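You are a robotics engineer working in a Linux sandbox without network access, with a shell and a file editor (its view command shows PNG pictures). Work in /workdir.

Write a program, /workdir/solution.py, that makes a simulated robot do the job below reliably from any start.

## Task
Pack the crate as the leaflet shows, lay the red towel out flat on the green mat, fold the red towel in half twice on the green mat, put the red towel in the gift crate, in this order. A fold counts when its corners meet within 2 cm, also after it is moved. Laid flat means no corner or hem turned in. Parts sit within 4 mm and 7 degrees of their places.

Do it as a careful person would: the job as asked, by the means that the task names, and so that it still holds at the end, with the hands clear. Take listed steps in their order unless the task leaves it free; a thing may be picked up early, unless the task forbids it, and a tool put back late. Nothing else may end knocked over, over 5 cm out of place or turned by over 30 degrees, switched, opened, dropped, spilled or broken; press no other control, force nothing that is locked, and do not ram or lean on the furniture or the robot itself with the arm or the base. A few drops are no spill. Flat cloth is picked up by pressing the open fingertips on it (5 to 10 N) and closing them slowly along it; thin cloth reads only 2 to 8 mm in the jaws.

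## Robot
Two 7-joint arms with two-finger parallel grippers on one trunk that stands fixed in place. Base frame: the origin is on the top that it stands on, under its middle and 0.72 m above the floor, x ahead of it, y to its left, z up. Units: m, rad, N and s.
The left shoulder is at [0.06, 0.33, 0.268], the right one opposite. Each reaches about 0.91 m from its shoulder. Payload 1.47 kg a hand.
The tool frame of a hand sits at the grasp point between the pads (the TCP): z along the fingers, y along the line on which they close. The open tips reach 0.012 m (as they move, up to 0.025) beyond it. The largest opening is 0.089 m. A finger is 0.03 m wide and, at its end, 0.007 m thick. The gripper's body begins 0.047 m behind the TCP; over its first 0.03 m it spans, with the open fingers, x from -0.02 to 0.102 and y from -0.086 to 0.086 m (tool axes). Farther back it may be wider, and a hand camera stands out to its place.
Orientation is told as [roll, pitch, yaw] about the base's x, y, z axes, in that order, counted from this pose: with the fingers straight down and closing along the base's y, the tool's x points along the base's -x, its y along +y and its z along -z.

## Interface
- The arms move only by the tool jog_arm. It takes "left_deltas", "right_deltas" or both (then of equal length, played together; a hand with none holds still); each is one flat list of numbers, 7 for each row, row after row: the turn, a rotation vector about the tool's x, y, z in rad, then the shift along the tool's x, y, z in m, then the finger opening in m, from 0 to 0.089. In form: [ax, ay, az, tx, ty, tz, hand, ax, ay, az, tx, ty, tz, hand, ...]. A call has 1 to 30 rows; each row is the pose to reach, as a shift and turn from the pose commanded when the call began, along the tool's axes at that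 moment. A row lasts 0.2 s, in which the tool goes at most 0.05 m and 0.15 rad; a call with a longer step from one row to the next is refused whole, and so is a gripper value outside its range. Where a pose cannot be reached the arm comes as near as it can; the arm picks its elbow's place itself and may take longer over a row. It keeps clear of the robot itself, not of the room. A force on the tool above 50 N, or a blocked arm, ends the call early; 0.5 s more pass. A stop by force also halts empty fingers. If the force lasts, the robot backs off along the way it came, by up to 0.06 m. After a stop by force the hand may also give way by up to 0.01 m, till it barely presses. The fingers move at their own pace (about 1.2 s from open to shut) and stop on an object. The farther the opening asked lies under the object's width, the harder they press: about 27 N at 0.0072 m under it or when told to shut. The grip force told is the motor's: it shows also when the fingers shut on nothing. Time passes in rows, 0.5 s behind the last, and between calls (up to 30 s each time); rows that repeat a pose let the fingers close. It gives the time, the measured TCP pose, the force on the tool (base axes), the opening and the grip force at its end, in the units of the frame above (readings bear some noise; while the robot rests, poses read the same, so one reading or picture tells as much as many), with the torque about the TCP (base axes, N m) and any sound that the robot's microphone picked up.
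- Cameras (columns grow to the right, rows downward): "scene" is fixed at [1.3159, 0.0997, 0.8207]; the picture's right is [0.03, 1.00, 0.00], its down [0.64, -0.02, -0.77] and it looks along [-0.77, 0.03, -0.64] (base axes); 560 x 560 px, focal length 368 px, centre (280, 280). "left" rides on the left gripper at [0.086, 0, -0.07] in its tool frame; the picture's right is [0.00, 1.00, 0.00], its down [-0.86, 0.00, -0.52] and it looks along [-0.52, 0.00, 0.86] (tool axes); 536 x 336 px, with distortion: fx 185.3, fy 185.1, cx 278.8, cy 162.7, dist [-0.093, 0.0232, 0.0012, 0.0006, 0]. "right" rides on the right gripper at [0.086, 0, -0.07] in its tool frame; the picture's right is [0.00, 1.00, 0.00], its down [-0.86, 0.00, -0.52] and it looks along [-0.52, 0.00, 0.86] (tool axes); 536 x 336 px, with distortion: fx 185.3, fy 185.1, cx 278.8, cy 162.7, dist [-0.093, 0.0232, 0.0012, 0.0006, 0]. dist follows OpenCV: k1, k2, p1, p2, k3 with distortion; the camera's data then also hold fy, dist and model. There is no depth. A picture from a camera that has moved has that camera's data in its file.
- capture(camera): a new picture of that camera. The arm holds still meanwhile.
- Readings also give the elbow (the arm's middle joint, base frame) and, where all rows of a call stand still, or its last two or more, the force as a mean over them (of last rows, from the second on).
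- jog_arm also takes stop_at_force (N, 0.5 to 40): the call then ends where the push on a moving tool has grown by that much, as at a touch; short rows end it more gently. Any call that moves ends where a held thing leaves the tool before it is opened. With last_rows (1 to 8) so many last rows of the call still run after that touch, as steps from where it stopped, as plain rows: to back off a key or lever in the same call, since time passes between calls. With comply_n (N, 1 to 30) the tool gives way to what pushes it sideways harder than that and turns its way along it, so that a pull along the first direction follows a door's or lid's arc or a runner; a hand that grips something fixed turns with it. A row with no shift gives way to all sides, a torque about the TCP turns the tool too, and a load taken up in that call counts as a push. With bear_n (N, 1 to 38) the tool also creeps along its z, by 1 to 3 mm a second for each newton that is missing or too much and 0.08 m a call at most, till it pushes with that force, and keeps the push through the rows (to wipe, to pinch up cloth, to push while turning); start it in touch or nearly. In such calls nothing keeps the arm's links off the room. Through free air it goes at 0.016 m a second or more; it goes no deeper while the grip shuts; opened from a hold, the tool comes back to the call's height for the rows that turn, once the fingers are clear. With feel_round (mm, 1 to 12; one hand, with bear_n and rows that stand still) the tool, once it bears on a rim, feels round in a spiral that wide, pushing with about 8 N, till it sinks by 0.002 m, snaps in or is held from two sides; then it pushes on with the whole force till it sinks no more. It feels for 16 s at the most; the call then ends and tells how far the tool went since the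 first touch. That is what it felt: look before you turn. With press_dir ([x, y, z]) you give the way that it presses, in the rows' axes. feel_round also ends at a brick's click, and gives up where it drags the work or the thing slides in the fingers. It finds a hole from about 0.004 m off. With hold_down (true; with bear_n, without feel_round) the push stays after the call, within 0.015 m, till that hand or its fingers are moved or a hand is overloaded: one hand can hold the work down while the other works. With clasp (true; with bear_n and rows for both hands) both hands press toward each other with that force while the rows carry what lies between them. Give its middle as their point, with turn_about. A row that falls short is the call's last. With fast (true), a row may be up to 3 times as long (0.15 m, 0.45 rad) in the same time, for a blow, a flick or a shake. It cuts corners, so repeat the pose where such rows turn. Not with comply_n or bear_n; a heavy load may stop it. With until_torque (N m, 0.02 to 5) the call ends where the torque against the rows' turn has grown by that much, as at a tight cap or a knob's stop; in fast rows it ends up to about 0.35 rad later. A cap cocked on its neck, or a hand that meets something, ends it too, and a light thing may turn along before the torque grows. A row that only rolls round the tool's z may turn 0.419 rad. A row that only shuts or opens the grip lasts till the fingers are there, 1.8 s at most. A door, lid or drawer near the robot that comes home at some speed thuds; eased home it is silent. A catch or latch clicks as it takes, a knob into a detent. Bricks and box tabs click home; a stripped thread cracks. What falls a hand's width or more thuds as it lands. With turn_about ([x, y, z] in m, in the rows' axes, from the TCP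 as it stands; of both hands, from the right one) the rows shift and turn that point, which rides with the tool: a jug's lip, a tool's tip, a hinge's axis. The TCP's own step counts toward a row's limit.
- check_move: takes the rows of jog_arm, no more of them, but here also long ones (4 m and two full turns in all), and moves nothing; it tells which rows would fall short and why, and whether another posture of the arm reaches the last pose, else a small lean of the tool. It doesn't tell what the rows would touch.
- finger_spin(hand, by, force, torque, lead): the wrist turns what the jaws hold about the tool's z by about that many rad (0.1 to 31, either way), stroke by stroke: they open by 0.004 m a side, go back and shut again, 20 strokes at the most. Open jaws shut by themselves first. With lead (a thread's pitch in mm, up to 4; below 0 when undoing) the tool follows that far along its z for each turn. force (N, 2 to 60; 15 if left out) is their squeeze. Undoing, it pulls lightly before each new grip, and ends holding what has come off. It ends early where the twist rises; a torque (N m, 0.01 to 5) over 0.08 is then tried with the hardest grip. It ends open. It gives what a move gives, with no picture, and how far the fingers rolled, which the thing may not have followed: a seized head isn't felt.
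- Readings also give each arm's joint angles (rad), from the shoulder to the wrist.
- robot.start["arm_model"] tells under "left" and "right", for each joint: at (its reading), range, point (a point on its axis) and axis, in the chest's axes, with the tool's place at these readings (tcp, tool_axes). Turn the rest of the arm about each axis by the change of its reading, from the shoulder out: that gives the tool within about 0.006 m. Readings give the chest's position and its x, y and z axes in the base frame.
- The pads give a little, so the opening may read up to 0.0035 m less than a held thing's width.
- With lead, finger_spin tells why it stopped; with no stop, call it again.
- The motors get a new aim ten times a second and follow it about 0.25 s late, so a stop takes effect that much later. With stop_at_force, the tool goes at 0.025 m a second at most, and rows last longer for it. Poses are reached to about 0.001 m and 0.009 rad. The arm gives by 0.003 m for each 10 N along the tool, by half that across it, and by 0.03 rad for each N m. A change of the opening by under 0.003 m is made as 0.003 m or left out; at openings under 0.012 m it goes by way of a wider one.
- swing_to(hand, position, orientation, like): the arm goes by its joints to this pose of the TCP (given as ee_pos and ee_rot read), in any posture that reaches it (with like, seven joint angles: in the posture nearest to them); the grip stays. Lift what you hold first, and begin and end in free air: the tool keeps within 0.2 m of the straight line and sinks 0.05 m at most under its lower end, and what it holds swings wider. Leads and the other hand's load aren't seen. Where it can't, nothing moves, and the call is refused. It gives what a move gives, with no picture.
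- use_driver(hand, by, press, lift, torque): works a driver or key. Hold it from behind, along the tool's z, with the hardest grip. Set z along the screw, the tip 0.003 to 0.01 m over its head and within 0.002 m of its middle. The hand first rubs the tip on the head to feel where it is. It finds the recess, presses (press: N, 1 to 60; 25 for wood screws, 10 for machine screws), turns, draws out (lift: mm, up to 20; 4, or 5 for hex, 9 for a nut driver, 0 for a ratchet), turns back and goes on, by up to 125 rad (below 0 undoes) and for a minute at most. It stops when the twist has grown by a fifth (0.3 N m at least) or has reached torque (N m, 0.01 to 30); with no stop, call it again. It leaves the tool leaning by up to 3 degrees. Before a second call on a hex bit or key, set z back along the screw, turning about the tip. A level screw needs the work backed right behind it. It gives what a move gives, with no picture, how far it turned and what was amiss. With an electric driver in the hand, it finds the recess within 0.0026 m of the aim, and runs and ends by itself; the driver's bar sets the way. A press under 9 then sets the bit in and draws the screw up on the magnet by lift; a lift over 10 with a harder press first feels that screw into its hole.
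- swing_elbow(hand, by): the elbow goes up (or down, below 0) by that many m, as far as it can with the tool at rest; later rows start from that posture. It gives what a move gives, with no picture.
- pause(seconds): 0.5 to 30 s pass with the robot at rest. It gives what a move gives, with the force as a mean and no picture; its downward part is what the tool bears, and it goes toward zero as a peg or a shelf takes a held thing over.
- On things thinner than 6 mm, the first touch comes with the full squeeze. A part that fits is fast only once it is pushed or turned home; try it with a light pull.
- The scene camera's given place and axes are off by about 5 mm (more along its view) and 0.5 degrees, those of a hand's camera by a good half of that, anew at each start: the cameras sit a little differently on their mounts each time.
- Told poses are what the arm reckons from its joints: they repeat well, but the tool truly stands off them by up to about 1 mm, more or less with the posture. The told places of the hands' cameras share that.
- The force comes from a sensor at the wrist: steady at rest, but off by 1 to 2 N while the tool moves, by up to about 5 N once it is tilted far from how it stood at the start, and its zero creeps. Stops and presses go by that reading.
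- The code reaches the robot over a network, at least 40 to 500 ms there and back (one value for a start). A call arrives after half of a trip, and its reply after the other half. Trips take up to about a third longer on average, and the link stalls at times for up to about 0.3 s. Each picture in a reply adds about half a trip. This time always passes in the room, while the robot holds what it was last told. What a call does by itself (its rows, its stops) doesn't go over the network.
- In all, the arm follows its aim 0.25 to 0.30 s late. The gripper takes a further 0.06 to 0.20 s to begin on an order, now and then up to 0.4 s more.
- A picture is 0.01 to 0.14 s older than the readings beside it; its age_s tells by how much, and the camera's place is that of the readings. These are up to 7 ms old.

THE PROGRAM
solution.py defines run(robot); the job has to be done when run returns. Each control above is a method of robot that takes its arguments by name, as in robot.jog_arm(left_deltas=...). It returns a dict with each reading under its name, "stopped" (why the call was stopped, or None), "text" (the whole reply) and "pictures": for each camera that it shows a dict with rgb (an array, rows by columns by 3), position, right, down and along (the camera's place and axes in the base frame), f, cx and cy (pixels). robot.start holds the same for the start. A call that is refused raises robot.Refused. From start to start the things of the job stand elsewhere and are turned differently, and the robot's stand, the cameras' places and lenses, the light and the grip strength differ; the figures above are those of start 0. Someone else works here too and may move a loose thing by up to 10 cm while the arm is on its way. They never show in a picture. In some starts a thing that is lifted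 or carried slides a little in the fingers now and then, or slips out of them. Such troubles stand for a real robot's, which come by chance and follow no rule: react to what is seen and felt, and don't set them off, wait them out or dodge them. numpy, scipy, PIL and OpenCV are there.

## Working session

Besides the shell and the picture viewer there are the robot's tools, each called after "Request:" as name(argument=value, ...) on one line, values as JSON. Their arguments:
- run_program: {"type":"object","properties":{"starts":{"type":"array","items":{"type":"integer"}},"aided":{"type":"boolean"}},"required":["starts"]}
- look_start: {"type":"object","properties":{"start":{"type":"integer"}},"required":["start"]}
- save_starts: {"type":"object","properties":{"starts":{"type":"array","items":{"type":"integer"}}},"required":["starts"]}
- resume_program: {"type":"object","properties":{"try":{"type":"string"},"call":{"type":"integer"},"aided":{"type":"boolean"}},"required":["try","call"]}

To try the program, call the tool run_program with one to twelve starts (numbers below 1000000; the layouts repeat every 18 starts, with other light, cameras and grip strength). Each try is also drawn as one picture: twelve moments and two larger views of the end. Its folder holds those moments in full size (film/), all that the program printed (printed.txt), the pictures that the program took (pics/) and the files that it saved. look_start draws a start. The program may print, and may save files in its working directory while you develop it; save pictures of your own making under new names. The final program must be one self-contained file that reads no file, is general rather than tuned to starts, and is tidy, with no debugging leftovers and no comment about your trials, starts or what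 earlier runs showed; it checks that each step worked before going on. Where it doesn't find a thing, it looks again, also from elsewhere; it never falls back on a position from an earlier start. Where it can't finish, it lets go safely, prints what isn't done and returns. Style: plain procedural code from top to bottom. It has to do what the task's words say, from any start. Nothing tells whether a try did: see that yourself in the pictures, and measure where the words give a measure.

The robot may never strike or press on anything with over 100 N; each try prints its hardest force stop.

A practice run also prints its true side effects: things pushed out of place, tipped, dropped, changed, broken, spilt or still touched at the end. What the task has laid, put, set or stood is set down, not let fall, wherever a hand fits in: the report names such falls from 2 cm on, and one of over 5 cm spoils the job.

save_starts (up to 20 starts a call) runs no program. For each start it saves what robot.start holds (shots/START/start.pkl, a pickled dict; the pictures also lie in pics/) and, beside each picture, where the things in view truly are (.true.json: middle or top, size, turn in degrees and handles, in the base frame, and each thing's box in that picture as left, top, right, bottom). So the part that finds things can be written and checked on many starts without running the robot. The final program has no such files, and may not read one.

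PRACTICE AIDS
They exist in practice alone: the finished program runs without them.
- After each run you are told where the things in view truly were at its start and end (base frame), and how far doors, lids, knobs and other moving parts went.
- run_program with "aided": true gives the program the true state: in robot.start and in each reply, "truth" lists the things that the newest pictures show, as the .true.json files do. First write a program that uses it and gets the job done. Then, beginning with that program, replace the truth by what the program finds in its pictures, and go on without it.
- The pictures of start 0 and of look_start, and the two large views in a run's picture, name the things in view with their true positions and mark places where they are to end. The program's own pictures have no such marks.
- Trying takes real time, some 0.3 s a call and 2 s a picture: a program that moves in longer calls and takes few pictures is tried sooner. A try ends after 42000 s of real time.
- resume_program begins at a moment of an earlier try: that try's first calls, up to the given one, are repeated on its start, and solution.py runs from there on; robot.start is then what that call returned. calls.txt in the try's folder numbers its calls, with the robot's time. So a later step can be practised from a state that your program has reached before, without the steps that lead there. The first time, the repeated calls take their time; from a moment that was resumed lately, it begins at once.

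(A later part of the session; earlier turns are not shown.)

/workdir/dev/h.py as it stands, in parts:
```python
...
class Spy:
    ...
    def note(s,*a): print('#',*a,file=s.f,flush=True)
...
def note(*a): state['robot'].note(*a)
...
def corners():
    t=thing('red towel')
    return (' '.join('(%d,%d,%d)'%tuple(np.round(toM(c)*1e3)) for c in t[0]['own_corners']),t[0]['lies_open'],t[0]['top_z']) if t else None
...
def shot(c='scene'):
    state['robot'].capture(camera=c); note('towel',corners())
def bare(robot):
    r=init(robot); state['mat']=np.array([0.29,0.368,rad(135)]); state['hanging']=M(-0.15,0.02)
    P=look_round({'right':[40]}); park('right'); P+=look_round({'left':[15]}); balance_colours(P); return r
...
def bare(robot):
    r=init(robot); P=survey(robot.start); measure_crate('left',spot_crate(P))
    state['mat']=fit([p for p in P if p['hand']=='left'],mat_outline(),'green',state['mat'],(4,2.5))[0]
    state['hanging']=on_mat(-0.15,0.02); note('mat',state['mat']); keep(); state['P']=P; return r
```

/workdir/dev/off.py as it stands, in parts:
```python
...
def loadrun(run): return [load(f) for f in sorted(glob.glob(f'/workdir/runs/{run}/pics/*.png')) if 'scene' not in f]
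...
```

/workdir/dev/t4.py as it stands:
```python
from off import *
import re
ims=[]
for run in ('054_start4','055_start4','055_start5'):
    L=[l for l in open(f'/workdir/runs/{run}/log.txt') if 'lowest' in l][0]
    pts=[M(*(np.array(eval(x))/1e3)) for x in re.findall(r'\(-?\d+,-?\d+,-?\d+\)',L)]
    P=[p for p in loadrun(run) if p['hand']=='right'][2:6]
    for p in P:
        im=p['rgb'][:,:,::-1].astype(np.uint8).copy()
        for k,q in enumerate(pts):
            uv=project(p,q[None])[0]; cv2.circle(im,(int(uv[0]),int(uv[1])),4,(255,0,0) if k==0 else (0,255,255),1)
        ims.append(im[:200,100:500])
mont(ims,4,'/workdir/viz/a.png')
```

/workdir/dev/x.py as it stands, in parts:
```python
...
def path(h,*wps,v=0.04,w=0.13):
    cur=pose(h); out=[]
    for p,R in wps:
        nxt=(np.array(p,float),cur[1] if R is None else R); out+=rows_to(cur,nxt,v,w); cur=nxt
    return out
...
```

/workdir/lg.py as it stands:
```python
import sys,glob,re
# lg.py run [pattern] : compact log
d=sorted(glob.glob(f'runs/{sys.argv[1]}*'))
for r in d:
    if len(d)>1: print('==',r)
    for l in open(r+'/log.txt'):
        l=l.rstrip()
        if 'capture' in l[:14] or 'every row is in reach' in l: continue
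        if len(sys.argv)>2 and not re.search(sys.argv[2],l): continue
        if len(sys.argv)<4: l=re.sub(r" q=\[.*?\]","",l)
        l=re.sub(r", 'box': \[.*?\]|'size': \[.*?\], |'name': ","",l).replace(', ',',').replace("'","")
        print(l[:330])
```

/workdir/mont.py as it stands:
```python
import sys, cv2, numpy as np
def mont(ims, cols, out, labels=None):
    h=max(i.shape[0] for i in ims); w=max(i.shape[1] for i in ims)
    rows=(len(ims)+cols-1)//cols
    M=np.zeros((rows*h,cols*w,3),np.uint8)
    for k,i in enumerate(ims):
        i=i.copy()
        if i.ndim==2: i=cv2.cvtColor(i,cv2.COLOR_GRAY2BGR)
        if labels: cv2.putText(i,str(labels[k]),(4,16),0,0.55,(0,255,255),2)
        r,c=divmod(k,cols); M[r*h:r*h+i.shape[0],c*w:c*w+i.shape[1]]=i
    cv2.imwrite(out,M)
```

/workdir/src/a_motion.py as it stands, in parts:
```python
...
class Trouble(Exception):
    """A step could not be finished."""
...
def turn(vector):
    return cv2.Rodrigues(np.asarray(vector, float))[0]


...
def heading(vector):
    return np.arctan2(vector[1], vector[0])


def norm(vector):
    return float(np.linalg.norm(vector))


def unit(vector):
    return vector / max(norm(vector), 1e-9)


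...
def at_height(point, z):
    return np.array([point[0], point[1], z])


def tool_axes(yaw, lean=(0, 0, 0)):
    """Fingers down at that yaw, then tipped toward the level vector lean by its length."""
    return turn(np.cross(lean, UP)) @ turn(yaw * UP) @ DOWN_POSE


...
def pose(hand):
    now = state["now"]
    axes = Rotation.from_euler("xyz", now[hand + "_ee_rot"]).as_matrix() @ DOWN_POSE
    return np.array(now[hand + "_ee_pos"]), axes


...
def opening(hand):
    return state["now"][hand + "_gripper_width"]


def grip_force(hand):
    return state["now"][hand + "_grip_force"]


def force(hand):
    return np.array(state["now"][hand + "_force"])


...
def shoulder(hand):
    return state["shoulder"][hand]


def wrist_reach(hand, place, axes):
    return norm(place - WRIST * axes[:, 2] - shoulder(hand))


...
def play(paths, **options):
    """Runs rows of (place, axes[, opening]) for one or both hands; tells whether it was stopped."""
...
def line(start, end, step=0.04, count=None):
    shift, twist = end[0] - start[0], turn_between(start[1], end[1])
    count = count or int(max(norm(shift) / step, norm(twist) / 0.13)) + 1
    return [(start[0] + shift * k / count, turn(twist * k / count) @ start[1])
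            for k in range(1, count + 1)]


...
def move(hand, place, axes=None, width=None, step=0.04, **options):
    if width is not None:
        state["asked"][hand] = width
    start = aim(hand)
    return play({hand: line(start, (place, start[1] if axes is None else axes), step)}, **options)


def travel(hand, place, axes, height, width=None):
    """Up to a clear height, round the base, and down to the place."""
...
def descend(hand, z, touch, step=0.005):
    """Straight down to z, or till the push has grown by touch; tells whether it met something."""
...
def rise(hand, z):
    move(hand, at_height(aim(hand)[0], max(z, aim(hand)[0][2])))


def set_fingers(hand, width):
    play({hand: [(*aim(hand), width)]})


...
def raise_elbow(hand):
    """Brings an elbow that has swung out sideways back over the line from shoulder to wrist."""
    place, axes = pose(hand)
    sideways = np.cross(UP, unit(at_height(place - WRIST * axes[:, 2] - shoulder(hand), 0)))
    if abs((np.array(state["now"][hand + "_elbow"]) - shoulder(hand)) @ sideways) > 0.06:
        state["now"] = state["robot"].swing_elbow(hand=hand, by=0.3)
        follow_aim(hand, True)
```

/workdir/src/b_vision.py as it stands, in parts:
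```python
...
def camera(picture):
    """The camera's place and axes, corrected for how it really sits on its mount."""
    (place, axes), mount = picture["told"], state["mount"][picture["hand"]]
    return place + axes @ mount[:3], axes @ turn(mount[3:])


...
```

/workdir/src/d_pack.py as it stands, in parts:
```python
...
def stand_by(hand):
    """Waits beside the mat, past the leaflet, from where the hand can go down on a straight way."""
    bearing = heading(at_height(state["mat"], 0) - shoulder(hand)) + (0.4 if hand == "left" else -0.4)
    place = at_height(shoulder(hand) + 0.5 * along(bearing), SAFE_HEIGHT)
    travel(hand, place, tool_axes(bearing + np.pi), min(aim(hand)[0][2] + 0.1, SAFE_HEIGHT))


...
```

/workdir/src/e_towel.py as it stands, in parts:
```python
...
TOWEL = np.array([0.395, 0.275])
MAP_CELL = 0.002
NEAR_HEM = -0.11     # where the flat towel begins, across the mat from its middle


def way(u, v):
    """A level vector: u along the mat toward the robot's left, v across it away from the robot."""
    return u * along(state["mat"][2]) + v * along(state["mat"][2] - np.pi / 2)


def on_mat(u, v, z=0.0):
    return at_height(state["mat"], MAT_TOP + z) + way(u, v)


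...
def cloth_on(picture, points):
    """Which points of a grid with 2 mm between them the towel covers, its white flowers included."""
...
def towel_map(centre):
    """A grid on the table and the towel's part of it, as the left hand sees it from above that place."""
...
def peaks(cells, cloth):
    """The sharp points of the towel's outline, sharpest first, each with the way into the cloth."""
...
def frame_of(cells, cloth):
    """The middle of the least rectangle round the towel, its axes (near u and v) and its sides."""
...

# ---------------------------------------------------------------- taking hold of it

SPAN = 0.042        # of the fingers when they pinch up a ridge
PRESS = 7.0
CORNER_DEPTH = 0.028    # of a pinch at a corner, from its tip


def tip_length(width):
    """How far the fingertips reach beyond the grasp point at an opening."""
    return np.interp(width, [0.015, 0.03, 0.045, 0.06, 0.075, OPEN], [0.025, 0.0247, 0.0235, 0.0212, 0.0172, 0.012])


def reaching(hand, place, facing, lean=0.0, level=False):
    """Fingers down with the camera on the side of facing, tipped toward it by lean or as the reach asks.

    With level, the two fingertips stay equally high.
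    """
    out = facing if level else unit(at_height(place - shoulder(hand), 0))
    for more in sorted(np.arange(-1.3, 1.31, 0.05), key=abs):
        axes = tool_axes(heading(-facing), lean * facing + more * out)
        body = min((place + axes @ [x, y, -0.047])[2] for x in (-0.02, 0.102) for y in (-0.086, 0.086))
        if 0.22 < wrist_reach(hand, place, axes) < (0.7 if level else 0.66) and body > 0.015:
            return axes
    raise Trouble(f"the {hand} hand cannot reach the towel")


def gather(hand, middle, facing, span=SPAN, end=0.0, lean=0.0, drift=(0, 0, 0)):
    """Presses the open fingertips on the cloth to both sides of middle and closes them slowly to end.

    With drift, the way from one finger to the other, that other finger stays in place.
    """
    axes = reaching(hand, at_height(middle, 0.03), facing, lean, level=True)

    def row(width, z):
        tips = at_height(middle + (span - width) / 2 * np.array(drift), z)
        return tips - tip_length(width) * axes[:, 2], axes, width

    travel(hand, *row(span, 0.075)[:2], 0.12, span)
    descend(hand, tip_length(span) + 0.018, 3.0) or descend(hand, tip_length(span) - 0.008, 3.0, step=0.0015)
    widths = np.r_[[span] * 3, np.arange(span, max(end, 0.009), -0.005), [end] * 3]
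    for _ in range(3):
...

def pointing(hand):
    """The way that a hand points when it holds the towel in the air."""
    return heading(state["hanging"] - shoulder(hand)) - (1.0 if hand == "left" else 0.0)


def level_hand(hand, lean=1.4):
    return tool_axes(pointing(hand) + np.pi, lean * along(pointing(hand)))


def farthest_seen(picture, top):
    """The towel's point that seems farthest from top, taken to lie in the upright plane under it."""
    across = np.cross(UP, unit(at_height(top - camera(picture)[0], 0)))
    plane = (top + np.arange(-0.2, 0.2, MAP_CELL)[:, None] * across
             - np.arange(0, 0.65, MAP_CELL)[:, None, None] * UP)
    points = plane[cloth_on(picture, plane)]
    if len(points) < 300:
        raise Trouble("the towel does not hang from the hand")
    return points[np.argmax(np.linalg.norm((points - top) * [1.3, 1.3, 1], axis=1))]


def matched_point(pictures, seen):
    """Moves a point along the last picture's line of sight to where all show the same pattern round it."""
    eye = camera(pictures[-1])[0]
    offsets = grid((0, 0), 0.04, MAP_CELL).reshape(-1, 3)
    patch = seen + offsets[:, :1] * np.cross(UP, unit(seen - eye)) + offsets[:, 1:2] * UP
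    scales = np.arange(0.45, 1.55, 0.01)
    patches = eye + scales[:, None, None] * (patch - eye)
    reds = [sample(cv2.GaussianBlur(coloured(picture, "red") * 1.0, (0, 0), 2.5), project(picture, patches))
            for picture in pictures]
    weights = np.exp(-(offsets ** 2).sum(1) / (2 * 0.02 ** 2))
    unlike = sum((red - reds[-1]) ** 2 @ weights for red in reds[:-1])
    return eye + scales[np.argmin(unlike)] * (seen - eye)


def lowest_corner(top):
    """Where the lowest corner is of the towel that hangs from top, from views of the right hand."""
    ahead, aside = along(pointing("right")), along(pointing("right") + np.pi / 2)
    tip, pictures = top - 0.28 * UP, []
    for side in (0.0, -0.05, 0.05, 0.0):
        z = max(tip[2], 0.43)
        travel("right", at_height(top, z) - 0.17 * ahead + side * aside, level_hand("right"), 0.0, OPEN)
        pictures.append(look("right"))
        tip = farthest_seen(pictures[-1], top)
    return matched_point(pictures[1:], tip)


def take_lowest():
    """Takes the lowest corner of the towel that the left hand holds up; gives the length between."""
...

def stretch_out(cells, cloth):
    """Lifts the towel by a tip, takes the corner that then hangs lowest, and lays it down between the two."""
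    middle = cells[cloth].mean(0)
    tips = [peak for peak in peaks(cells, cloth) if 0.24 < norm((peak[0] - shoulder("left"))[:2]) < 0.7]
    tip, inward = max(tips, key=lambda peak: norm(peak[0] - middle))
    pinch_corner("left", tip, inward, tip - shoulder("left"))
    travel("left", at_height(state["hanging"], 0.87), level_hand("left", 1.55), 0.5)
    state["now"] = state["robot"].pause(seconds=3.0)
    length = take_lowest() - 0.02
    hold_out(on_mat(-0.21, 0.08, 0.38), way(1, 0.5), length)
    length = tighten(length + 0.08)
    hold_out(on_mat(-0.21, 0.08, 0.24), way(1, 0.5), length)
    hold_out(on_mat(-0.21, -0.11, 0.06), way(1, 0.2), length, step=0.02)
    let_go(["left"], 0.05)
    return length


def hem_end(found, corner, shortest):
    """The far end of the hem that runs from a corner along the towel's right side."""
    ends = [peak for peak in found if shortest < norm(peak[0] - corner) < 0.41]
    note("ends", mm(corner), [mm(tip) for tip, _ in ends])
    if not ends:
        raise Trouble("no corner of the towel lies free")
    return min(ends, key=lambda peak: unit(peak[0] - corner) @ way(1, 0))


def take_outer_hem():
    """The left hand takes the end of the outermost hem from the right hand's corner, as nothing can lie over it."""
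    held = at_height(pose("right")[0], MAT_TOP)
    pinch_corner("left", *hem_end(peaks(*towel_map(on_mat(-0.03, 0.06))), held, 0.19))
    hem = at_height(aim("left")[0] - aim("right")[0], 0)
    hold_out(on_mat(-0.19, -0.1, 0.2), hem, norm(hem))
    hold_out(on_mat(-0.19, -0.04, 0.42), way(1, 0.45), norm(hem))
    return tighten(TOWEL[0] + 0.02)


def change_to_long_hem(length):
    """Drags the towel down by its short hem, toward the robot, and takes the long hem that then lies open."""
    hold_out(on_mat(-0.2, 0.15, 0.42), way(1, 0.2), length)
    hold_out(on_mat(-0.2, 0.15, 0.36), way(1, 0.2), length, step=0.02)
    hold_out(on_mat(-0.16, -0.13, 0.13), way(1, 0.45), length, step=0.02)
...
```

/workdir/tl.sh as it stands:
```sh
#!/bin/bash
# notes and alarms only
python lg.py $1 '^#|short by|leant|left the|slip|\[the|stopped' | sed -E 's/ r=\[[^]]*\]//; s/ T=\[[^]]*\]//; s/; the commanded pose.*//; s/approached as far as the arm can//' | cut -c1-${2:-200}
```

View /workdir/viz/a.png

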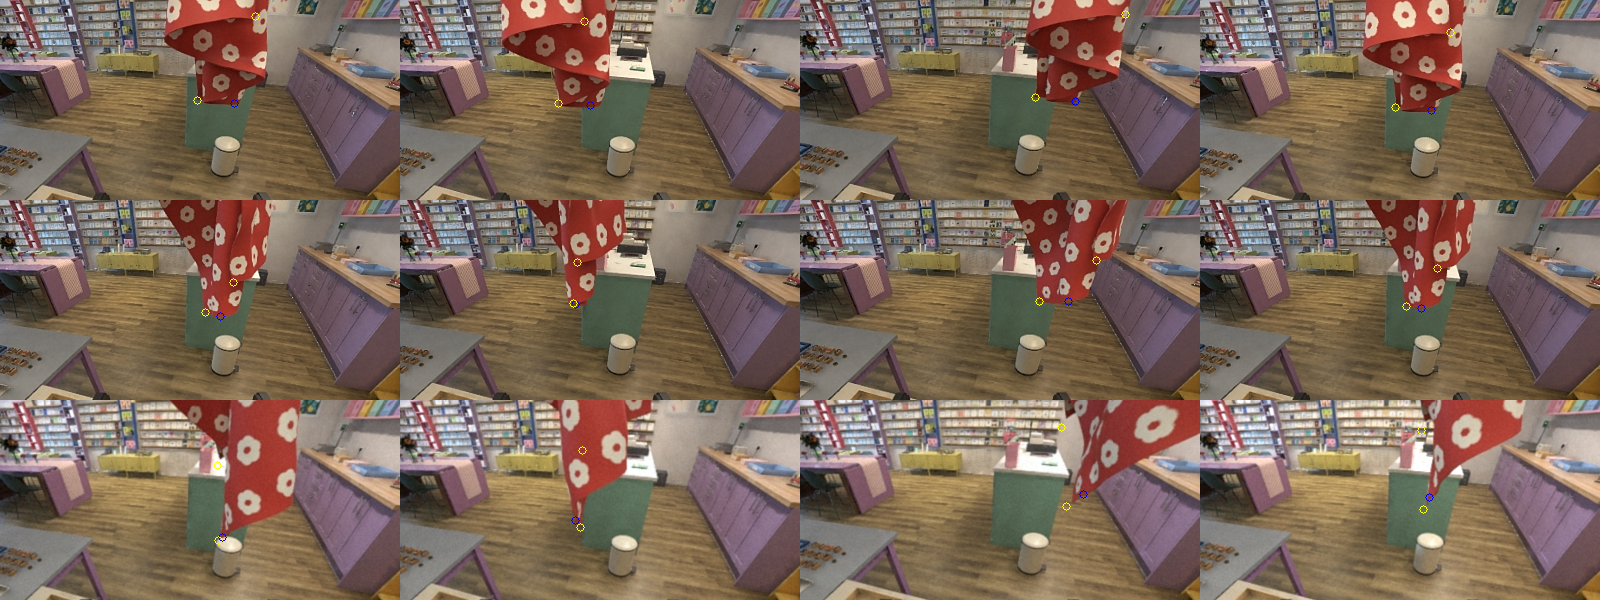

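```bash
cd /workdir && cp src/e_towel.py dev/e_towel_old2.txt && python - <<'EOF'
p='src/e_towel.py'; s=open(p).read()
head=s[:s.index('# ---------------------------------------------------------------- taking hold of it')]
mid=s[s.index('def pointing(hand)'):s.index('def stretch_out(')]
hold='''# ---------------------------------------------------------------- taking hold of it

PRESS = 7.0
CORNER_DEPTH = 0.028    # of a pinch across a corner, from its tip
NO_LEAN = np.zeros(3)


def tip_length(width):
    """How far the fingertips reach beyond the grasp point at an opening."""
    return np.interp(width, [0.015, 0.03, 0.045, 0.06, 0.075, OPEN], [0.025, 0.0247, 0.0235, 0.0212, 0.0172, 0.012])


def reaching(hand, place, facing, lean=NO_LEAN, level=False):
    """Fingers down with the camera on the side of facing, tipped by lean and as the reach asks.

    With level, the reach does not lift one fingertip above the other.
    """
    out = facing if level else unit(at_height(place - shoulder(hand), 0))
    for more in sorted(np.arange(-1.3, 1.31, 0.05), key=abs):
        axes = tool_axes(heading(-facing), lean + more * out)
        body = min((place + axes @ [x, y, -0.047])[2] for x, y in ((0, 0.086), (0, -0.086), (0.102, 0)))
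        if 0.22 < wrist_reach(hand, place, axes) < (0.7 if level else 0.66) and body > 0.015:
            return axes
    raise Trouble(f"the {hand} hand cannot reach the towel")


def can_pinch(hand, place):
    return 0.17 < norm((place - shoulder(hand))[:2]) < 0.72


def gather(hand, middle, facing, span, end=0.0, lean=NO_LEAN, drift=NO_LEAN):
    """Presses the open fingertips on the cloth to both sides of middle and closes them slowly to end.

    With drift, the way from one finger to the other, that other finger stays in place.
    """
    if not can_pinch(hand, middle):
        raise Trouble(f"the {hand} hand cannot reach the towel")
    axes = reaching(hand, at_height(middle, 0.03), facing, lean, level=True)

    def row(width, z):
        tips = at_height(middle + (span - width) / 2 * drift, z)
        return tips - tip_length(width) * axes[:, 2], axes, width

    travel(hand, *row(span, 0.075)[:2], 0.12, span)
    descend(hand, tip_length(span) + 0.02, 3.0) or descend(hand, tip_length(span) - 0.008, 3.0, step=0.0015)
    widths = np.r_[[span] * 3, np.arange(span, max(end, 0.009), -0.005), [end] * 3]
    for _ in range(3):
        z = (aim(hand)[0] + tip_length(opening(hand)) * axes[:, 2])[2]
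        if not play({hand: [row(width, z) for width in widths]}, bear_n=PRESS):
            break
        widths = widths[(widths < opening(hand) - 0.003) | (widths == end)]
    rise(hand, aim(hand)[0][2] + 0.003)
    if not end and grip_force(hand) < 18:       # the table's drag has held the fingers back
        set_fingers(hand, opening(hand) + 0.005)
        set_fingers(hand, 0.0)
    rise(hand, aim(hand)[0][2] + 0.01)
    note("gathered", hand, mm(middle), opening(hand), grip_force(hand), corners())


def holds_cloth(hand):
    return state["asked"][hand] == 0 and opening(hand) > 0.0004


def pinch(hand, middle, facing, span, **options):
    gather(hand, middle, facing, span, **options)
    if not holds_cloth(hand):
        raise Trouble(f"the {hand} hand did not get hold of the towel")


def pinch_across(tip, inward, toward):
    """The left hand's fingers go down on both sides of a corner and sweep up all its layers."""
    pinch("left", tip + CORNER_DEPTH * inward, inward * np.sign(inward @ toward), OPEN)


def pinch_tip(hand, tip, inward, toward):
    """One finger sweeps a corner's tip up against the other; the camera is on the side of toward."""
    side = np.cross(inward, UP)
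    pinch(hand, tip + 0.031 * inward, side * np.sign(side @ toward), 0.05, lean=0.06 * inward, drift=inward)


def carry(goals, step=0.03):
    """Moves hands that hold the towel together, in straight lines, to their (place, axes)."""
    count = max(len(line(aim(hand), goal, step)) for hand, goal in goals.items())
    stopped = play({hand: line(aim(hand), goal, count=count) for hand, goal in goals.items()})
    if stopped or not all(map(holds_cloth, goals)):
        raise Trouble("the towel could not be carried on")
    for hand in goals:
        raise_elbow(hand)


def hold_out(right, direction, length, step=0.03):
    """Carries the towel till the right hand is at right and the left one that far from it."""
    direction = unit(direction)
    left = right + length * direction
    carry({"right": (right, reaching("right", right, direction)),
           "left": (left, reaching("left", left, -direction))}, step)


def tighten(longest):
    """Draws the hands apart till the towel pulls at them; gives the length of cloth between them."""
    right, direction = aim("right")[0], unit(aim("left")[0] - aim("right")[0])
    slack = (force("right") - force("left")) @ direction / 2
    for length in np.arange(norm(aim("left")[0] - right) + 0.008, longest, 0.008):
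        carry({"left": (right + length * direction, aim("left")[1])})
        if (force("right") - force("left")) @ direction / 2 > slack + 1.0:
            note("taut", length, corners())
            return length - 0.01
    raise Trouble("the towel does not hang from both hands")


def let_go(hands=HANDS, width=0.04):
    play({hand: [(*aim(hand), width)] for hand in hands})
    play({hand: line(aim(hand), (aim(hand)[0] - 0.07 * aim(hand)[1][:, 2], aim(hand)[1]), count=3)
          for hand in hands})


def back_off(hand):
    """Takes a hand that leans toward its own base outward, to where it can stand upright."""
    place, axes = aim(hand)
    out = at_height(place - shoulder(hand), 0)
    if norm(out) < 0.26:
        move(hand, at_height(shoulder(hand) + 0.26 * unit(out), max(place[2], 0.12)))


def put_down():
    """Lays whatever the hands still hold of the towel on the mat, and takes the right arm out of the way."""
    holding = [hand for hand in HANDS if holds_cloth(hand)]
    for hand in HANDS:
        if hand not in holding:
            let_go([hand])
            back_off(hand)
            stand_by(hand)
    goals = {"left": on_mat(0.03, 0.06, 0.07), "right": on_mat(-0.14, -0.06, 0.07)}
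    if holding:
        for z in (max(0.2, min(aim(hand)[0][2] for hand in holding)), 0.07):
            play({hand: line(aim(hand), (at_height(goals[hand], z), reaching(hand, at_height(goals[hand], z),
                 unit(at_height(aim(hand)[1][:, 0] + aim(hand)[1][:, 2], 0)))), count=20) for hand in holding})
        let_go(holding, 0.06)
        stand_by("right")


# ---------------------------------------------------------------- laying it flat

'''
rest='''def stretch_out(cells, cloth):
    """Lifts the towel by a tip, takes the corner that then hangs lowest, and lays it down between the two."""
    middle = cells[cloth].mean(0)
    tips = [peak for peak in peaks(cells, cloth) if can_pinch("left", peak[0] + CORNER_DEPTH * peak[1])]
    if not tips:
        raise Trouble("no corner of the towel is in reach")
    tip, inward = max(tips, key=lambda peak: norm(peak[0] - middle) + state["chance"].normal() * 0.004)
    pinch_across(tip, inward, tip - shoulder("left"))
    travel("left", at_height(state["hanging"], 0.87), level_hand("left", 1.55), 0.5)
    state["now"] = state["robot"].pause(seconds=3.0)
    length = take_lowest() - 0.02
    hold_out(on_mat(-0.21, 0.08, 0.38), way(1, 0.5), length)
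    length = tighten(length + 0.1)
    hold_out(on_mat(-0.21, 0.08, 0.24), way(1, 0.5), length)
    hold_out(on_mat(-0.21, -0.11, 0.06), way(1, 0.2), length, step=0.02)
    let_go(["left"], 0.05)
    back_off("left")


def hem_end(found, corner, shortest):
    """The far end of the hem that runs from a corner along the towel's right side."""
    ends = [peak for peak in found if shortest < norm(peak[0] - corner) < 0.41]
    note("ends", mm(corner), [mm(tip) for tip, _ in ends])
    if not ends:
        raise Trouble("no corner of the towel lies free")
    return min(ends, key=lambda peak: unit(peak[0] - corner) @ way(1, 0))


def lift_hem():
    """Lifts the hem between the hands till the towel hangs from it; gives the length between them."""
    hem = at_height(aim("left")[0] - aim("right")[0], 0)
    hold_out(at_height(aim("right")[0], 0.2), hem, norm(hem) - 0.01)
    hold_out(on_mat(-0.18, -0.03, 0.44), way(1, 0.4), norm(hem) - 0.01)
    return tighten(TOWEL[0] + 0.02)


def take_outer_hem():
    """The left hand takes the end of the outermost hem from the right hand's corner: nothing lies over it."""
    held = at_height(pose("right")[0], MAT_TOP)
    pinch_tip("left", *hem_end(peaks(*towel_map(on_mat(-0.03, 0.06))), held, 0.19), way(-1, -1))
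    return lift_hem()


def take_hem(right, left):
    """Each hand takes one corner of a hem, given as its tip and the way into the cloth."""
    pinch_tip("left", *left, right[0] - left[0])
    pinch_tip("right", *right, left[0] - right[0])
    return lift_hem()


def lay_near(length):
    """Drags the towel down toward the robot, so that the hem that hung free lies clean and in reach."""
    drop = TOWEL[1] if length > SHORT_HEM else TOWEL[0]
    for v, z in ((drop - 0.19, drop + 0.06), (drop - 0.19, drop - 0.035), (-0.12, 0.125), (-0.14, 0.045)):
        hold_out(on_mat(-0.17, v, z), way(1, 0.35), length, step=0.02)
    let_go(width=0.05)
    back_off("left")
    stand_by("right")


def free_hem(cells, cloth):
    """Both corners of a long hem that lies open on the far or the right side, or None."""
    found = peaks(cells, cloth)
    if len(found) > 2 and cloth.sum() * MAP_CELL ** 2 > 0.5 * TOWEL.prod():
        for sides in (((-0.6, 1), (0.6, 1)), ((-1, -0.6), (-1, 0.6))):
            right, left = (max(found, key=lambda peak: peak[0] @ way(*side)) for side in sides)
            note("hem", mm(right[0]), mm(left[0]), norm(left[0] - right[0]))
            if (0.31 < norm(left[0] - right[0]) < 0.41 and can_pinch("right", right[0] + 0.03 * right[1])
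                    and can_pinch("left", left[0] + 0.03 * left[1])):
                return right, left


def lay_flat(length):
    """Drags the towel down on the mat by its long hem. The pinched tips end on its upper face."""
    for v, z, step in ((0.19, 0.34, 0.03), (0.19, 0.265, 0.02), (-0.02, 0.065, 0.02), (NEAR_HEM + 0.042, 0.035, 0.01)):
        hold_out(on_mat(-length / 2, v, z), way(1, 0), length, step)
    note(corners())
    let_go()
    back_off("left")
    stand_by("right")


def smooth_corner(hand, corner, inward):
    """Strokes a corner's tip outward with the shut fingers and pats it down."""
    axes = reaching(hand, at_height(corner, 0.03), turn(np.pi / 2 * UP) @ inward * np.sign(
        (turn(np.pi / 2 * UP) @ inward) @ (at_height(state["mat"], 0) - corner) * 0 + (turn(np.pi / 2 * UP) @ inward) @ way(0, 1)))
    lowest = 0.007 * abs(axes[2, 1]) + 0.015 * abs(axes[2, 0])

    def above(depth, gap):
        return at_height(corner + depth * inward, MAT_TOP + lowest + gap) - tip_length(0) * axes[:, 2]

    travel(hand, above(0.13, 0.06), axes, 0.1, 0.0)
    move(hand, above(0.11, 0.005), step=0.015)
    move(hand, above(0.016, 0.004), step=0.01)
    descend(hand, above(0, -0.008)[2], 3.0, step=0.001)
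    move(hand, aim(hand)[0] - 0.06 * axes[:, 2])
    note("smoothed", hand, mm(corner), corners())


def smooth_near_corners(cells, cloth):
    middle, axes, _ = frame_of(cells, cloth)
    far = np.percentile(cells[cloth] @ axes[1], 98.5) + 0.004
    for hand, side in (("left", 1), ("right", -1)):
        corner = middle + side * TOWEL[0] / 2 * axes[0] + (far - TOWEL[1] - middle @ axes[1]) * axes[1]
        smooth_corner(hand, corner, unit(axes[1] - side * axes[0]))
        back_off(hand)
    stand_by("right")
'''
s=head+hold+mid+rest
s=s.replace('MAP_CELL = 0.002\n','MAP_CELL = 0.002\nSHORT_HEM = 0.28     # hands that are less far apart than this hold no long hem\n')
s=s.replace('''turn(np.pi / 2 * UP) @ inward * np.sign(
        (turn(np.pi / 2 * UP) @ inward) @ (at_height(state["mat"], 0) - corner) * 0 + (turn(np.pi / 2 * UP) @ inward) @ way(0, 1)))''','''side * np.sign(side @ way(0, 1)))''').replace('''    axes = reaching(hand, at_height(corner, 0.03), side''','''    side = np.cross(inward, UP)
    axes = reaching(hand, at_height(corner, 0.03), side''')
open(p,'w').write(s)
EOF
cat > solution.py <<'EOF'
import sys; sys.path.insert(0,'/workdir')
from dev.h import *
@guarded
def run(robot):
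    r=bare(robot)
    stretch_out(*towel_map(on_mat(0,0.03)))
    length=take_outer_hem(); shot()
    for k in range(2):
        lay_near(length)
        length=take_hem(*free_hem(*towel_map(on_mat(0,0.02)))); shot()
        if length>0.32: break
    lay_flat(length)
    smooth_near_corners(*towel_map(on_mat(0,0.04)))
    m=towel_map(on_mat(0,0.04)); f=frame_of(*m); note('flat',mm(f[0]),f[2],m[1].sum()*4e-6/f[2].prod())
EOF
```

```text
(no output)
```

Request:
run_program(starts=[2,4,5,1], aided=true)

```text
start 2: the program ran to its end; ended at 153 s after 74 calls; force stops 0; side effects: gc towel is still touched; picture: runs/068_start2/film.png
truly, at the start (base frame, m): long divider middle [0.544, 0.056, 0.031], turned -135.0 degrees; short divider middle [0.47, 0.067, 0.031], turned -135.0 degrees; short divider middle [0.428, 0.11, 0.031], turned -135.0 degrees; greeting board middle [0.527, 0.166, 0.049], turned 135.0 degrees; tea tin middle [0.655, 0.223, 0.035], turned 138.0 degrees; candle tin middle [0.712, 0.157, 0.031], turned -137.0 degrees; cocoa tin middle [0.63, -0.013, 0.033], turned -48.0 degrees; red towel middle [0.321, 0.337, 0.024], its own corners [[0.337, 0.36, 0.01], [0.214, 0.341, 0.004], [0.396, 0.326, 0.04], [0.473, 0.302, 0.004]], 24% lying open; green mat top [0.29, 0.368, 0.003], turned 135.0 degrees; gift crate top [0.064, 0.686, 0.005], turned 135.0 degrees; gift crate leaflet middle [0.38, -0.133, 0.133], turned 132.0 degrees
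truly, at the end (base frame, m): long divider middle [0.544, 0.056, 0.031], turned -135.0 degrees; short divider middle [0.47, 0.067, 0.031], turned -135.0 degrees; short divider middle [0.428, 0.11, 0.031], turned -135.0 degrees; greeting board middle [0.527, 0.166, 0.049], turned 135.0 degrees; tea tin middle [0.655, 0.223, 0.035], turned 138.0 degrees; candle tin middle [0.712, 0.157, 0.031], turned -137.0 degrees; cocoa tin middle [0.63, -0.013, 0.033], turned -48.0 degrees; red towel middle [0.256, 0.334, 0.014], its own corners [[0.293, 0.46, 0.004], [0.373, 0.126, 0.038], [0.379, 0.358, 0.004], [0.144, 0.512, 0.019]], 48% lying open; green mat top [0.29, 0.368, 0.003], turned 135.0 degrees; gift crate top [0.064, 0.686, 0.005], turned 135.0 degrees; gift crate leaflet middle [0.38, -0.133, 0.133], turned 132.0 degrees; blue t-shirt middle [0.058, -0.149, 0.035], its own corners (two of the hem, then the upper outer ends) [[0.03, -0.185, 0.003], [0.064, -0.161, 0.001], [0.142, -0.167, 0.001], [-0.028, -0.091, 0.001]], the middle of its top edge [0.086, -0.101, 0.007], 21% lying open

start 4: the program ran to its end; ended at 164 s after 73 calls; force stops 0; side effects: gc towel is still touched; picture: runs/068_start4/film.png
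truly, at the start (base frame, m): long divider middle [0.544, 0.056, 0.031], turned -135.0 degrees; short divider middle [0.47, 0.067, 0.031], turned -135.0 degrees; short divider middle [0.428, 0.11, 0.031], turned -135.0 degrees; greeting board middle [0.527, 0.166, 0.049], turned 135.0 degrees; tea tin middle [0.633, 0.214, 0.035], turned 68.0 degrees; candle tin middle [0.66, 0.045, 0.031], turned -8.0 degrees; cocoa tin middle [0.594, 0.297, 0.033], turned 142.0 degrees; red towel middle [0.341, 0.31, 0.024], its own corners [[0.371, 0.285, 0.006], [0.25, 0.334, 0.004], [0.396, 0.256, 0.041], [0.481, 0.24, 0.004]], 23% lying open; green mat top [0.29, 0.368, 0.003], turned 135.0 degrees; gift crate top [0.064, 0.686, 0.005], turned 135.0 degrees; gift crate leaflet middle [0.378, -0.112, 0.133], turned 135.0 degrees
truly, at the end (base frame, m): long divider middle [0.544, 0.056, 0.031], turned -135.0 degrees; short divider middle [0.47, 0.067, 0.031], turned -135.0 degrees; short divider middle [0.428, 0.11, 0.031], turned -135.0 degrees; greeting board middle [0.527, 0.166, 0.049], turned 135.0 degrees; tea tin middle [0.633, 0.214, 0.035], turned 68.0 degrees; candle tin middle [0.66, 0.045, 0.031], turned -8.0 degrees; cocoa tin middle [0.594, 0.297, 0.033], turned 142.0 degrees; red towel middle [0.253, 0.346, 0.015], its own corners [[0.296, 0.513, 0.004], [0.364, 0.139, 0.024], [0.352, 0.322, 0.014], [0.164, 0.539, 0.013]], 43% lying open; green mat top [0.29, 0.368, 0.003], turned 135.0 degrees; gift crate top [0.064, 0.686, 0.005], turned 135.0 degrees; gift crate leaflet middle [0.378, -0.112, 0.133], turned 135.0 degrees; blue t-shirt middle [0.058, -0.149, 0.035], its own corners (two of the hem, then the upper outer ends) [[0.03, -0.185, 0.003],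 [0.064, -0.161, 0.001], [0.142, -0.167, 0.001], [-0.028, -0.091, 0.001]], the middle of its top edge [0.086, -0.101, 0.007], 21% lying open; gift crate middle [0.032, 0.654, 0.021], turned 135.0 degrees

start 5: the program ran to its end; ended at 210 s after 99 calls; force stops 0; side effects: none; picture: runs/068_start5/film.png
truly, at the start (base frame, m): long divider middle [0.544, 0.056, 0.031], turned -135.0 degrees; short divider middle [0.47, 0.067, 0.031], turned -135.0 degrees; short divider middle [0.428, 0.11, 0.031], turned -135.0 degrees; greeting board middle [0.527, 0.166, 0.049], turned 135.0 degrees; tea tin middle [0.586, -0.022, 0.035], turned -142.0 degrees; candle tin middle [0.58, 0.261, 0.031], turned -117.0 degrees; cocoa tin middle [0.718, 0.091, 0.033], turned 60.0 degrees; red towel middle [0.299, 0.305, 0.024], its own corners [[0.327, 0.315, 0.004], [0.226, 0.309, 0.004], [0.358, 0.266, 0.037], [0.448, 0.267, 0.004]], 23% lying open; green mat top [0.29, 0.368, 0.003], turned 135.0 degrees; gift crate leaflet middle [0.391, -0.132, 0.133], turned 136.0 degrees
truly, at the end (base frame, m): long divider middle [0.544, 0.056, 0.031], turned -135.0 degrees; short divider middle [0.47, 0.067, 0.031], turned -135.0 degrees; short divider middle [0.428, 0.11, 0.031], turned -135.0 degrees; greeting board middle [0.527, 0.166, 0.049], turned 135.0 degrees; tea tin middle [0.586, -0.022, 0.035], turned -142.0 degrees; candle tin middle [0.58, 0.261, 0.031], turned -117.0 degrees; cocoa tin middle [0.718, 0.091, 0.033], turned 60.0 degrees; red towel middle [0.247, 0.333, 0.01], its own corners [[0.137, 0.522, 0.004], [0.349, 0.249, 0.004], [0.287, 0.155, 0.014], [0.315, 0.522, 0.004]], 52% lying open; green mat top [0.29, 0.368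, 0.003], turned 135.0 degrees; gift crate top [0.064, 0.686, 0.005], turned 135.0 degrees; gift crate leaflet middle [0.391, -0.132, 0.133], turned 136.0 degrees

start 1: the program ran to its end; ended at 158 s after 67 calls; force stops 0; side effects: gc towel is still touched; picture: runs/068_start1/film.png
truly, at the start (base frame, m): long divider middle [0.544, 0.057, 0.031], turned -135.0 degrees; short divider middle [0.47, 0.067, 0.031], turned -135.0 degrees; short divider middle [0.428, 0.11, 0.031], turned -135.0 degrees; greeting board middle [0.527, 0.166, 0.049], turned 135.0 degrees; tea tin middle [0.587, 0.246, 0.035], turned -74.0 degrees; candle tin middle [0.721, 0.116, 0.031], turned 111.0 degrees; cocoa tin middle [0.589, -0.099, 0.033], turned 148.0 degrees; red towel middle [0.315, 0.428, 0.024], its own corners [[0.346, 0.415, 0.004], [0.229, 0.489, 0.004], [0.356, 0.358, 0.047], [0.421, 0.341, 0.004]], 22% lying open; green mat top [0.29, 0.368, 0.003], turned 135.0 degrees; gift crate top [0.064, 0.686, 0.005], turned 135.0 degrees; gift crate leaflet middle [0.364, -0.171, 0.133], turned 135.0 degrees
truly, at the end (base frame, m): long divider middle [0.544, 0.057, 0.031], turned -135.0 degrees; short divider middle [0.47, 0.067, 0.031], turned -135.0 degrees; short divider middle [0.428, 0.11, 0.031], turned -135.0 degrees; greeting board middle [0.527, 0.166, 0.049], turned 135.0 degrees; tea tin middle [0.587, 0.246, 0.035], turned -74.0 degrees; candle tin middle [0.721, 0.116, 0.031], turned 111.0 degrees; cocoa tin middle [0.589, -0.099, 0.033], turned 148.0 degrees; red towel middle [0.434, 0.487, 0.331], its own corners [[0.458, 0.422, 0.154], [0.374, 0.639, 0.358], [0.461, 0.475, 0.34], [0.503, 0.269, 0.372]], 21%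 lying open; green mat top [0.29, 0.368, 0.003], turned 135.0 degrees; gift crate top [0.064, 0.686, 0.005], turned 135.0 degrees
```

```bash
cd /workdir && for s in 2 4 5 1; do echo == $s; ./tl.sh 068_start$s | grep -v 'force on the tool ch\|# towel\|# crate\|# mat' | cut -c1-150; done; cat multi.py | head -5; python multi.py 068 9 14 200
```

```text
== 2
# map ((-39,28,7) (35,-73,1) (-105,45,37) (-176,83,1),0.24,0.069)
# gathered left (-159,73,2) 0.0028 21.5 ((-40,27,7) (35,-73,1) (-102,44,40) (-172,78,24),0.22,0.068)
# lowest (-207,61,437) 0.4347059694195607 ((-203,-23,616) (-204,59,428) (-151,-45,533) (-162,16,880),0.13,0.883)
# taut 0.42982957293371765 ((90,158,207) (-223,91,354) (-43,169,180) (161,266,369),0.26,0.389)
# map ((63,67,1) (-230,-112,35) (-77,97,1) (205,-1,16),0.51,0.061)
# ends (-210,-109,0) [(63,66,2),(-76,97,2),(192,-68,2)]
# gathered left (-71,67,2) 0.0 18.5 ((63,67,1) (-230,-112,35) (-70,56,1) (205,-1,16),0.48,0.061)
# FAILED Trouble(the left hand did not get hold of the towel) [(run,7),(take_outer_hem,1185),(pinch_tip,1019),(pinch,1008)]
== 4
# map ((-116,-1,3) (4,-52,1) (-154,-4,38) (-226,45,1),0.23,0.06)
# gathered left (-192,44,2) 0.0026 28.1 ((-116,4,1) (4,-52,1) (-152,12,43) (-223,43,24),0.21,0.059)
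# lowest (-199,61,433) 0.43662398070651137 ((-194,-19,653) (-198,58,430) (-124,-11,534) (-163,13,895),0.12,0.898)
# taut 0.4321349365891921 ((107,228,191) (-211,107,352) (-54,145,217) (149,258,367),0.21,0.389)
# map ((104,108,1) (-214,-112,21) (-66,40,1) (211,30,7),0.44,0.06)
# ends (-211,-109,0) [(-66,37,2),(103,105,2),(110,-94,2)]
# gathered left (-59,7,2) 0.0 13.6 ((98,107,1) (-214,-110,21) (-76,11,11) (210,32,10),0.43,0.06)
# FAILED Trouble(the left hand did not get hold of the towel) [(run,7),(take_outer_hem,1185),(pinch_tip,1019),(pinch,1008)]
== 5
# map ((-64,-11,1) (4,-87,1) (-120,-24,34) (-183,40,1),0.23,0.061)
# gathered left (-156,27,2) 0.0116 25.6 ((-64,-11,1) (4,-87,1) (-116,-18,41) (-171,30,29),0.2,0.062)
# lowest (-240,-9,440) 0.43347798042461166 ((-204,-21,615) (-167,64,379) (-125,-36,472) (-177,4,859),0.14,0.862)
# taut 0.41378496768608863 ((107,251,162) (-222,112,229) (-160,133,303) (166,268,350),0.14,0.387)
# map ((105,150,1) (-231,1,1) (-203,-53,3) (164,-45,1),0.72,0.056)
# ends (-214,-107,0) [(106,148,2),(176,-75,2)]
# gathered left (92,120,2) 0.0017 24.3 ((92,106,1) (-231,1,1) (-203,-53,3) (164,-45,1),0.68,0.055)
# taut 0.4059533975463506 ((205,139,410) (-125,5,295) (-200,8,356) (131,77,203),0.18,0.442)
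# map ((217,1,1) (-126,-42,1) (-148,-153,11) (91,127,1),0.52,0.032)
# hem (95,124,2) (95,124,2) 0.0
# hem (-164,-180,2) (-144,-50,2) 0.13160547101089692
# FAILED TypeError(dev.h.take_hem() argument after * must be an iterable,not NoneType) [(run,10)]
== 1
# map ((-6,73,1) (129,42,1) (-54,40,44) (-112,74,1),0.22,0.061)
# gathered left (131,77,2) 0.0039 28.1 ((-6,73,1) (132,76,10) (-54,41,41) (-112,74,1),0.2,0.067)
# lowest (-197,-47,572) 0.30559365188923676 ((-209,-7,607) (-173,12,864) (-194,-45,790) (-194,-47,568),0.12,0.91)
# FAILED Trouble(the towel does not hang from both hands) [(run,6),(stretch_out,1158),(tighten,1049)]
# multi.py run cols skip-regex: one row block per start; only left/scene pictures after the survey
import sys,glob,cv2,os,numpy as np
from mont import mont
if os.path.exists("viz/a.png"): os.remove("viz/a.png")
cols=int(sys.argv[2]); first=int(sys.argv[3]); ims=[];labs=[]; W=int(sys.argv[4]) if len(sys.argv)>4 else 230
```

```bash
cd /workdir && for s in 2 4; do grep -A3 bear_n runs/068_start$s/log.txt | tail -4 | sed -E 's/ r=\[[^]]*\]//; s/ T=\[[^]]*\]//; s/ q=\[[^]]*\]//' | cut -c1-170; done; sed -i "s/for run in (.*):/for run in sys.argv[1:]:/; s/\[2:6\]/[2:6]/; s/im\[:200,100:500\]/im[:280,100:500]/" dev/t4.py; cd dev; python t4.py 068_start5 068_start2
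```

```text
70 jog_a t=148.6 (15) l n=15 p=[0.3709, 0.3528, 0.0294] F=[3.4, 2.6, 6.2] w=0.0 g=0.9 {'bear_n': 7.0} 
71 jog_a t=149.4 (5) l n=1 p=[0.369, 0.3519, 0.0292] F=[2.4, 1.2, 2.0] w=0.0 g=0.5  
72 jog_a t=150.5 (5) l n=1 p=[0.3676, 0.3509, 0.0298] F=[0.7, -0.6, 4.4] w=0.0037 g=0.1  
73 jog_a t=151.8 (6) l n=1 p=[0.3682, 0.3517, 0.0291] F=[2.1, 1.2, 2.8] w=0.0 g=17.8  
69 jog_a t=154.7 (15) l n=15 p=[0.321, 0.3198, 0.0293] F=[2.8, 3.5, 7.6] w=0.002 g=3.2 {'bear_n': 7.0} 
70 jog_a t=155.7 (5) l n=1 p=[0.3179, 0.3193, 0.0296] F=[1.9, -0.1, 2.4] w=0.0017 g=1.6  
71 jog_a t=156.9 (6) l n=1 p=[0.3169, 0.3191, 0.0297] F=[0.5, -0.9, 3.3] w=0.0063 g=0.0  
72 jog_a t=162.8 (25) l n=1 p=[0.3171, 0.3192, 0.0295] F=[1.2, 1.0, 2.9] w=0.0 g=14.0  
```

View /workdir/viz/a.png

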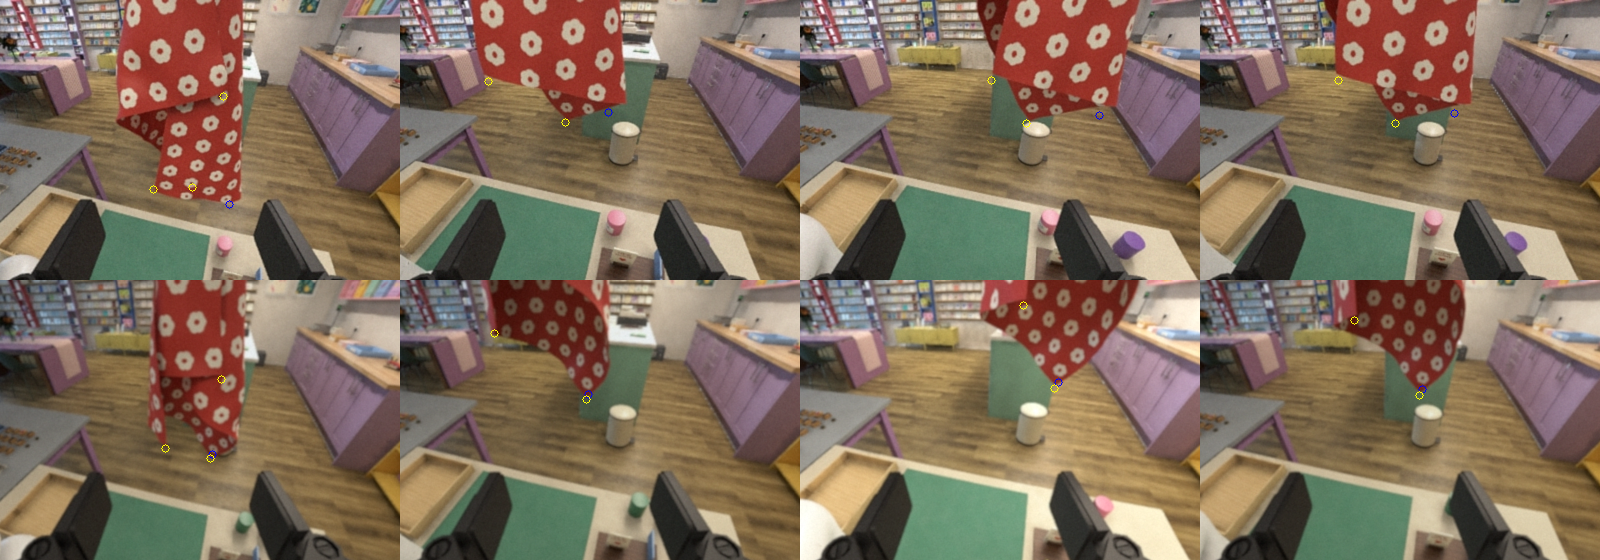

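```bash
cd /workdir && python - <<'EOF'
p='src/e_towel.py'; s=open(p).read()
a=s.index('def farthest_seen('); b=s.index('def matched_point(')
s=s[:a]+'''def hanging_tips(picture, top):
    """The towel's points that seem to hang farthest from top, taken to lie in the upright plane under it."""
    across = np.cross(UP, unit(at_height(top - camera(picture)[0], 0)))
    plane = (top + np.arange(-0.2, 0.2, MAP_CELL)[:, None] * across
             - np.arange(0, 0.65, MAP_CELL)[:, None, None] * UP)
    cloth = cloth_on(picture, plane)
    if cloth.sum() < 300:
        raise Trouble("the towel does not hang from the hand")
    farthest = plane[cloth][np.argmax(np.linalg.norm(plane[cloth] - top, axis=1))]
    return [farthest] + [tip for tip, _ in peaks(plane, cloth) if norm(tip - top) > norm(farthest - top) - 0.05]


'''+s[b:]
s=s.replace('''        tip = farthest_seen(pictures[-1], top)
    return matched_point(pictures[1:], tip)''','''        tips = hanging_tips(pictures[-1], top)
        tip = tips[0]
    return max((matched_point(pictures[1:], tip) for tip in tips), key=lambda tip: norm(tip - top))''')
s=s.replace('(2 * 0.02 ** 2))','(2 * WINDOW ** 2))').replace('PRESS = 7.0\n','PRESS = 7.0\nWINDOW = 0.02\n')
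open(p,'w').write(s)
EOF
cat > dev/t5.py <<'EOF'
from off import *
import re, dev.h as H
for f in sorted(glob.glob('/workdir/runs/0[5-9]*/log.txt')):
    run=f.split('/')[-2]; txt=open(f).read().split('\n')
    I=[i for i,l in enumerate(txt) if l.startswith('# lowest')]
    if not I or int(run[:3])<53: continue
    L=txt[I[0]]; pts=[M(*(np.array(eval(x))/1e3)) for x in re.findall(r'\(-?\d+,-?\d+,-?\d+\)',L)]
    top=np.array(eval(re.findall(r'p=(\[[^]]*\])',[l for l in txt[:I[0]] if ' pause ' in l and ' l n' in l][-1])[0]))
    P=[p for p in loadrun(run) if p['hand']=='right'][2:6]; true=max(pts[1:],key=lambda q:norm(q-top))
    out=[]
    for w in (0.02,0.012,0.008):
        H.WINDOW=w; tips=hanging_tips(P[-1],top); c=[matched_point(P[1:],t) for t in tips]; best=max(c,key=lambda q:norm(q-top))
        out.append(np.round((toM(best)-toM(true))*1e3))
    print(run,round(norm(true-top),2),len(tips),*out)
EOF
cd dev; python t5.py
```

```text
054_start2 0.42 2 [-1.  4.  6.] [-1.  4.  6.] [-1.  4.  6.]
054_start4 0.28 4 [-46. -16.   8.] [-46.  -4.   3.] [-47.   0.   1.]
055_start2 0.32 4 [ 3. -7.  9.] [ 4. -2.  7.] [4. 0. 6.]
055_start4 0.32 3 [-1. -4.  3.] [-1. -4.  3.] [-1. -8.  5.]
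055_start5 0.32 3 [ -4. -35.  28.] [ -4. -32.  27.] [ -4. -35.  28.]
068_start1 0.31 3 [-2. -0.  4.] [-2. -0.  4.] [-2. -0.  4.]
068_start2 0.44 3 [4. 4. 7.] [4. 2. 8.] [4. 2. 8.]
068_start4 0.44 3 [-1.  3.  3.] [1. 5. 2.] [-1.  5.  2.]
068_start5 0.49 4 [-3. -7. 12.] [-3. -4. 11.] [-2. -2. 10.]
```

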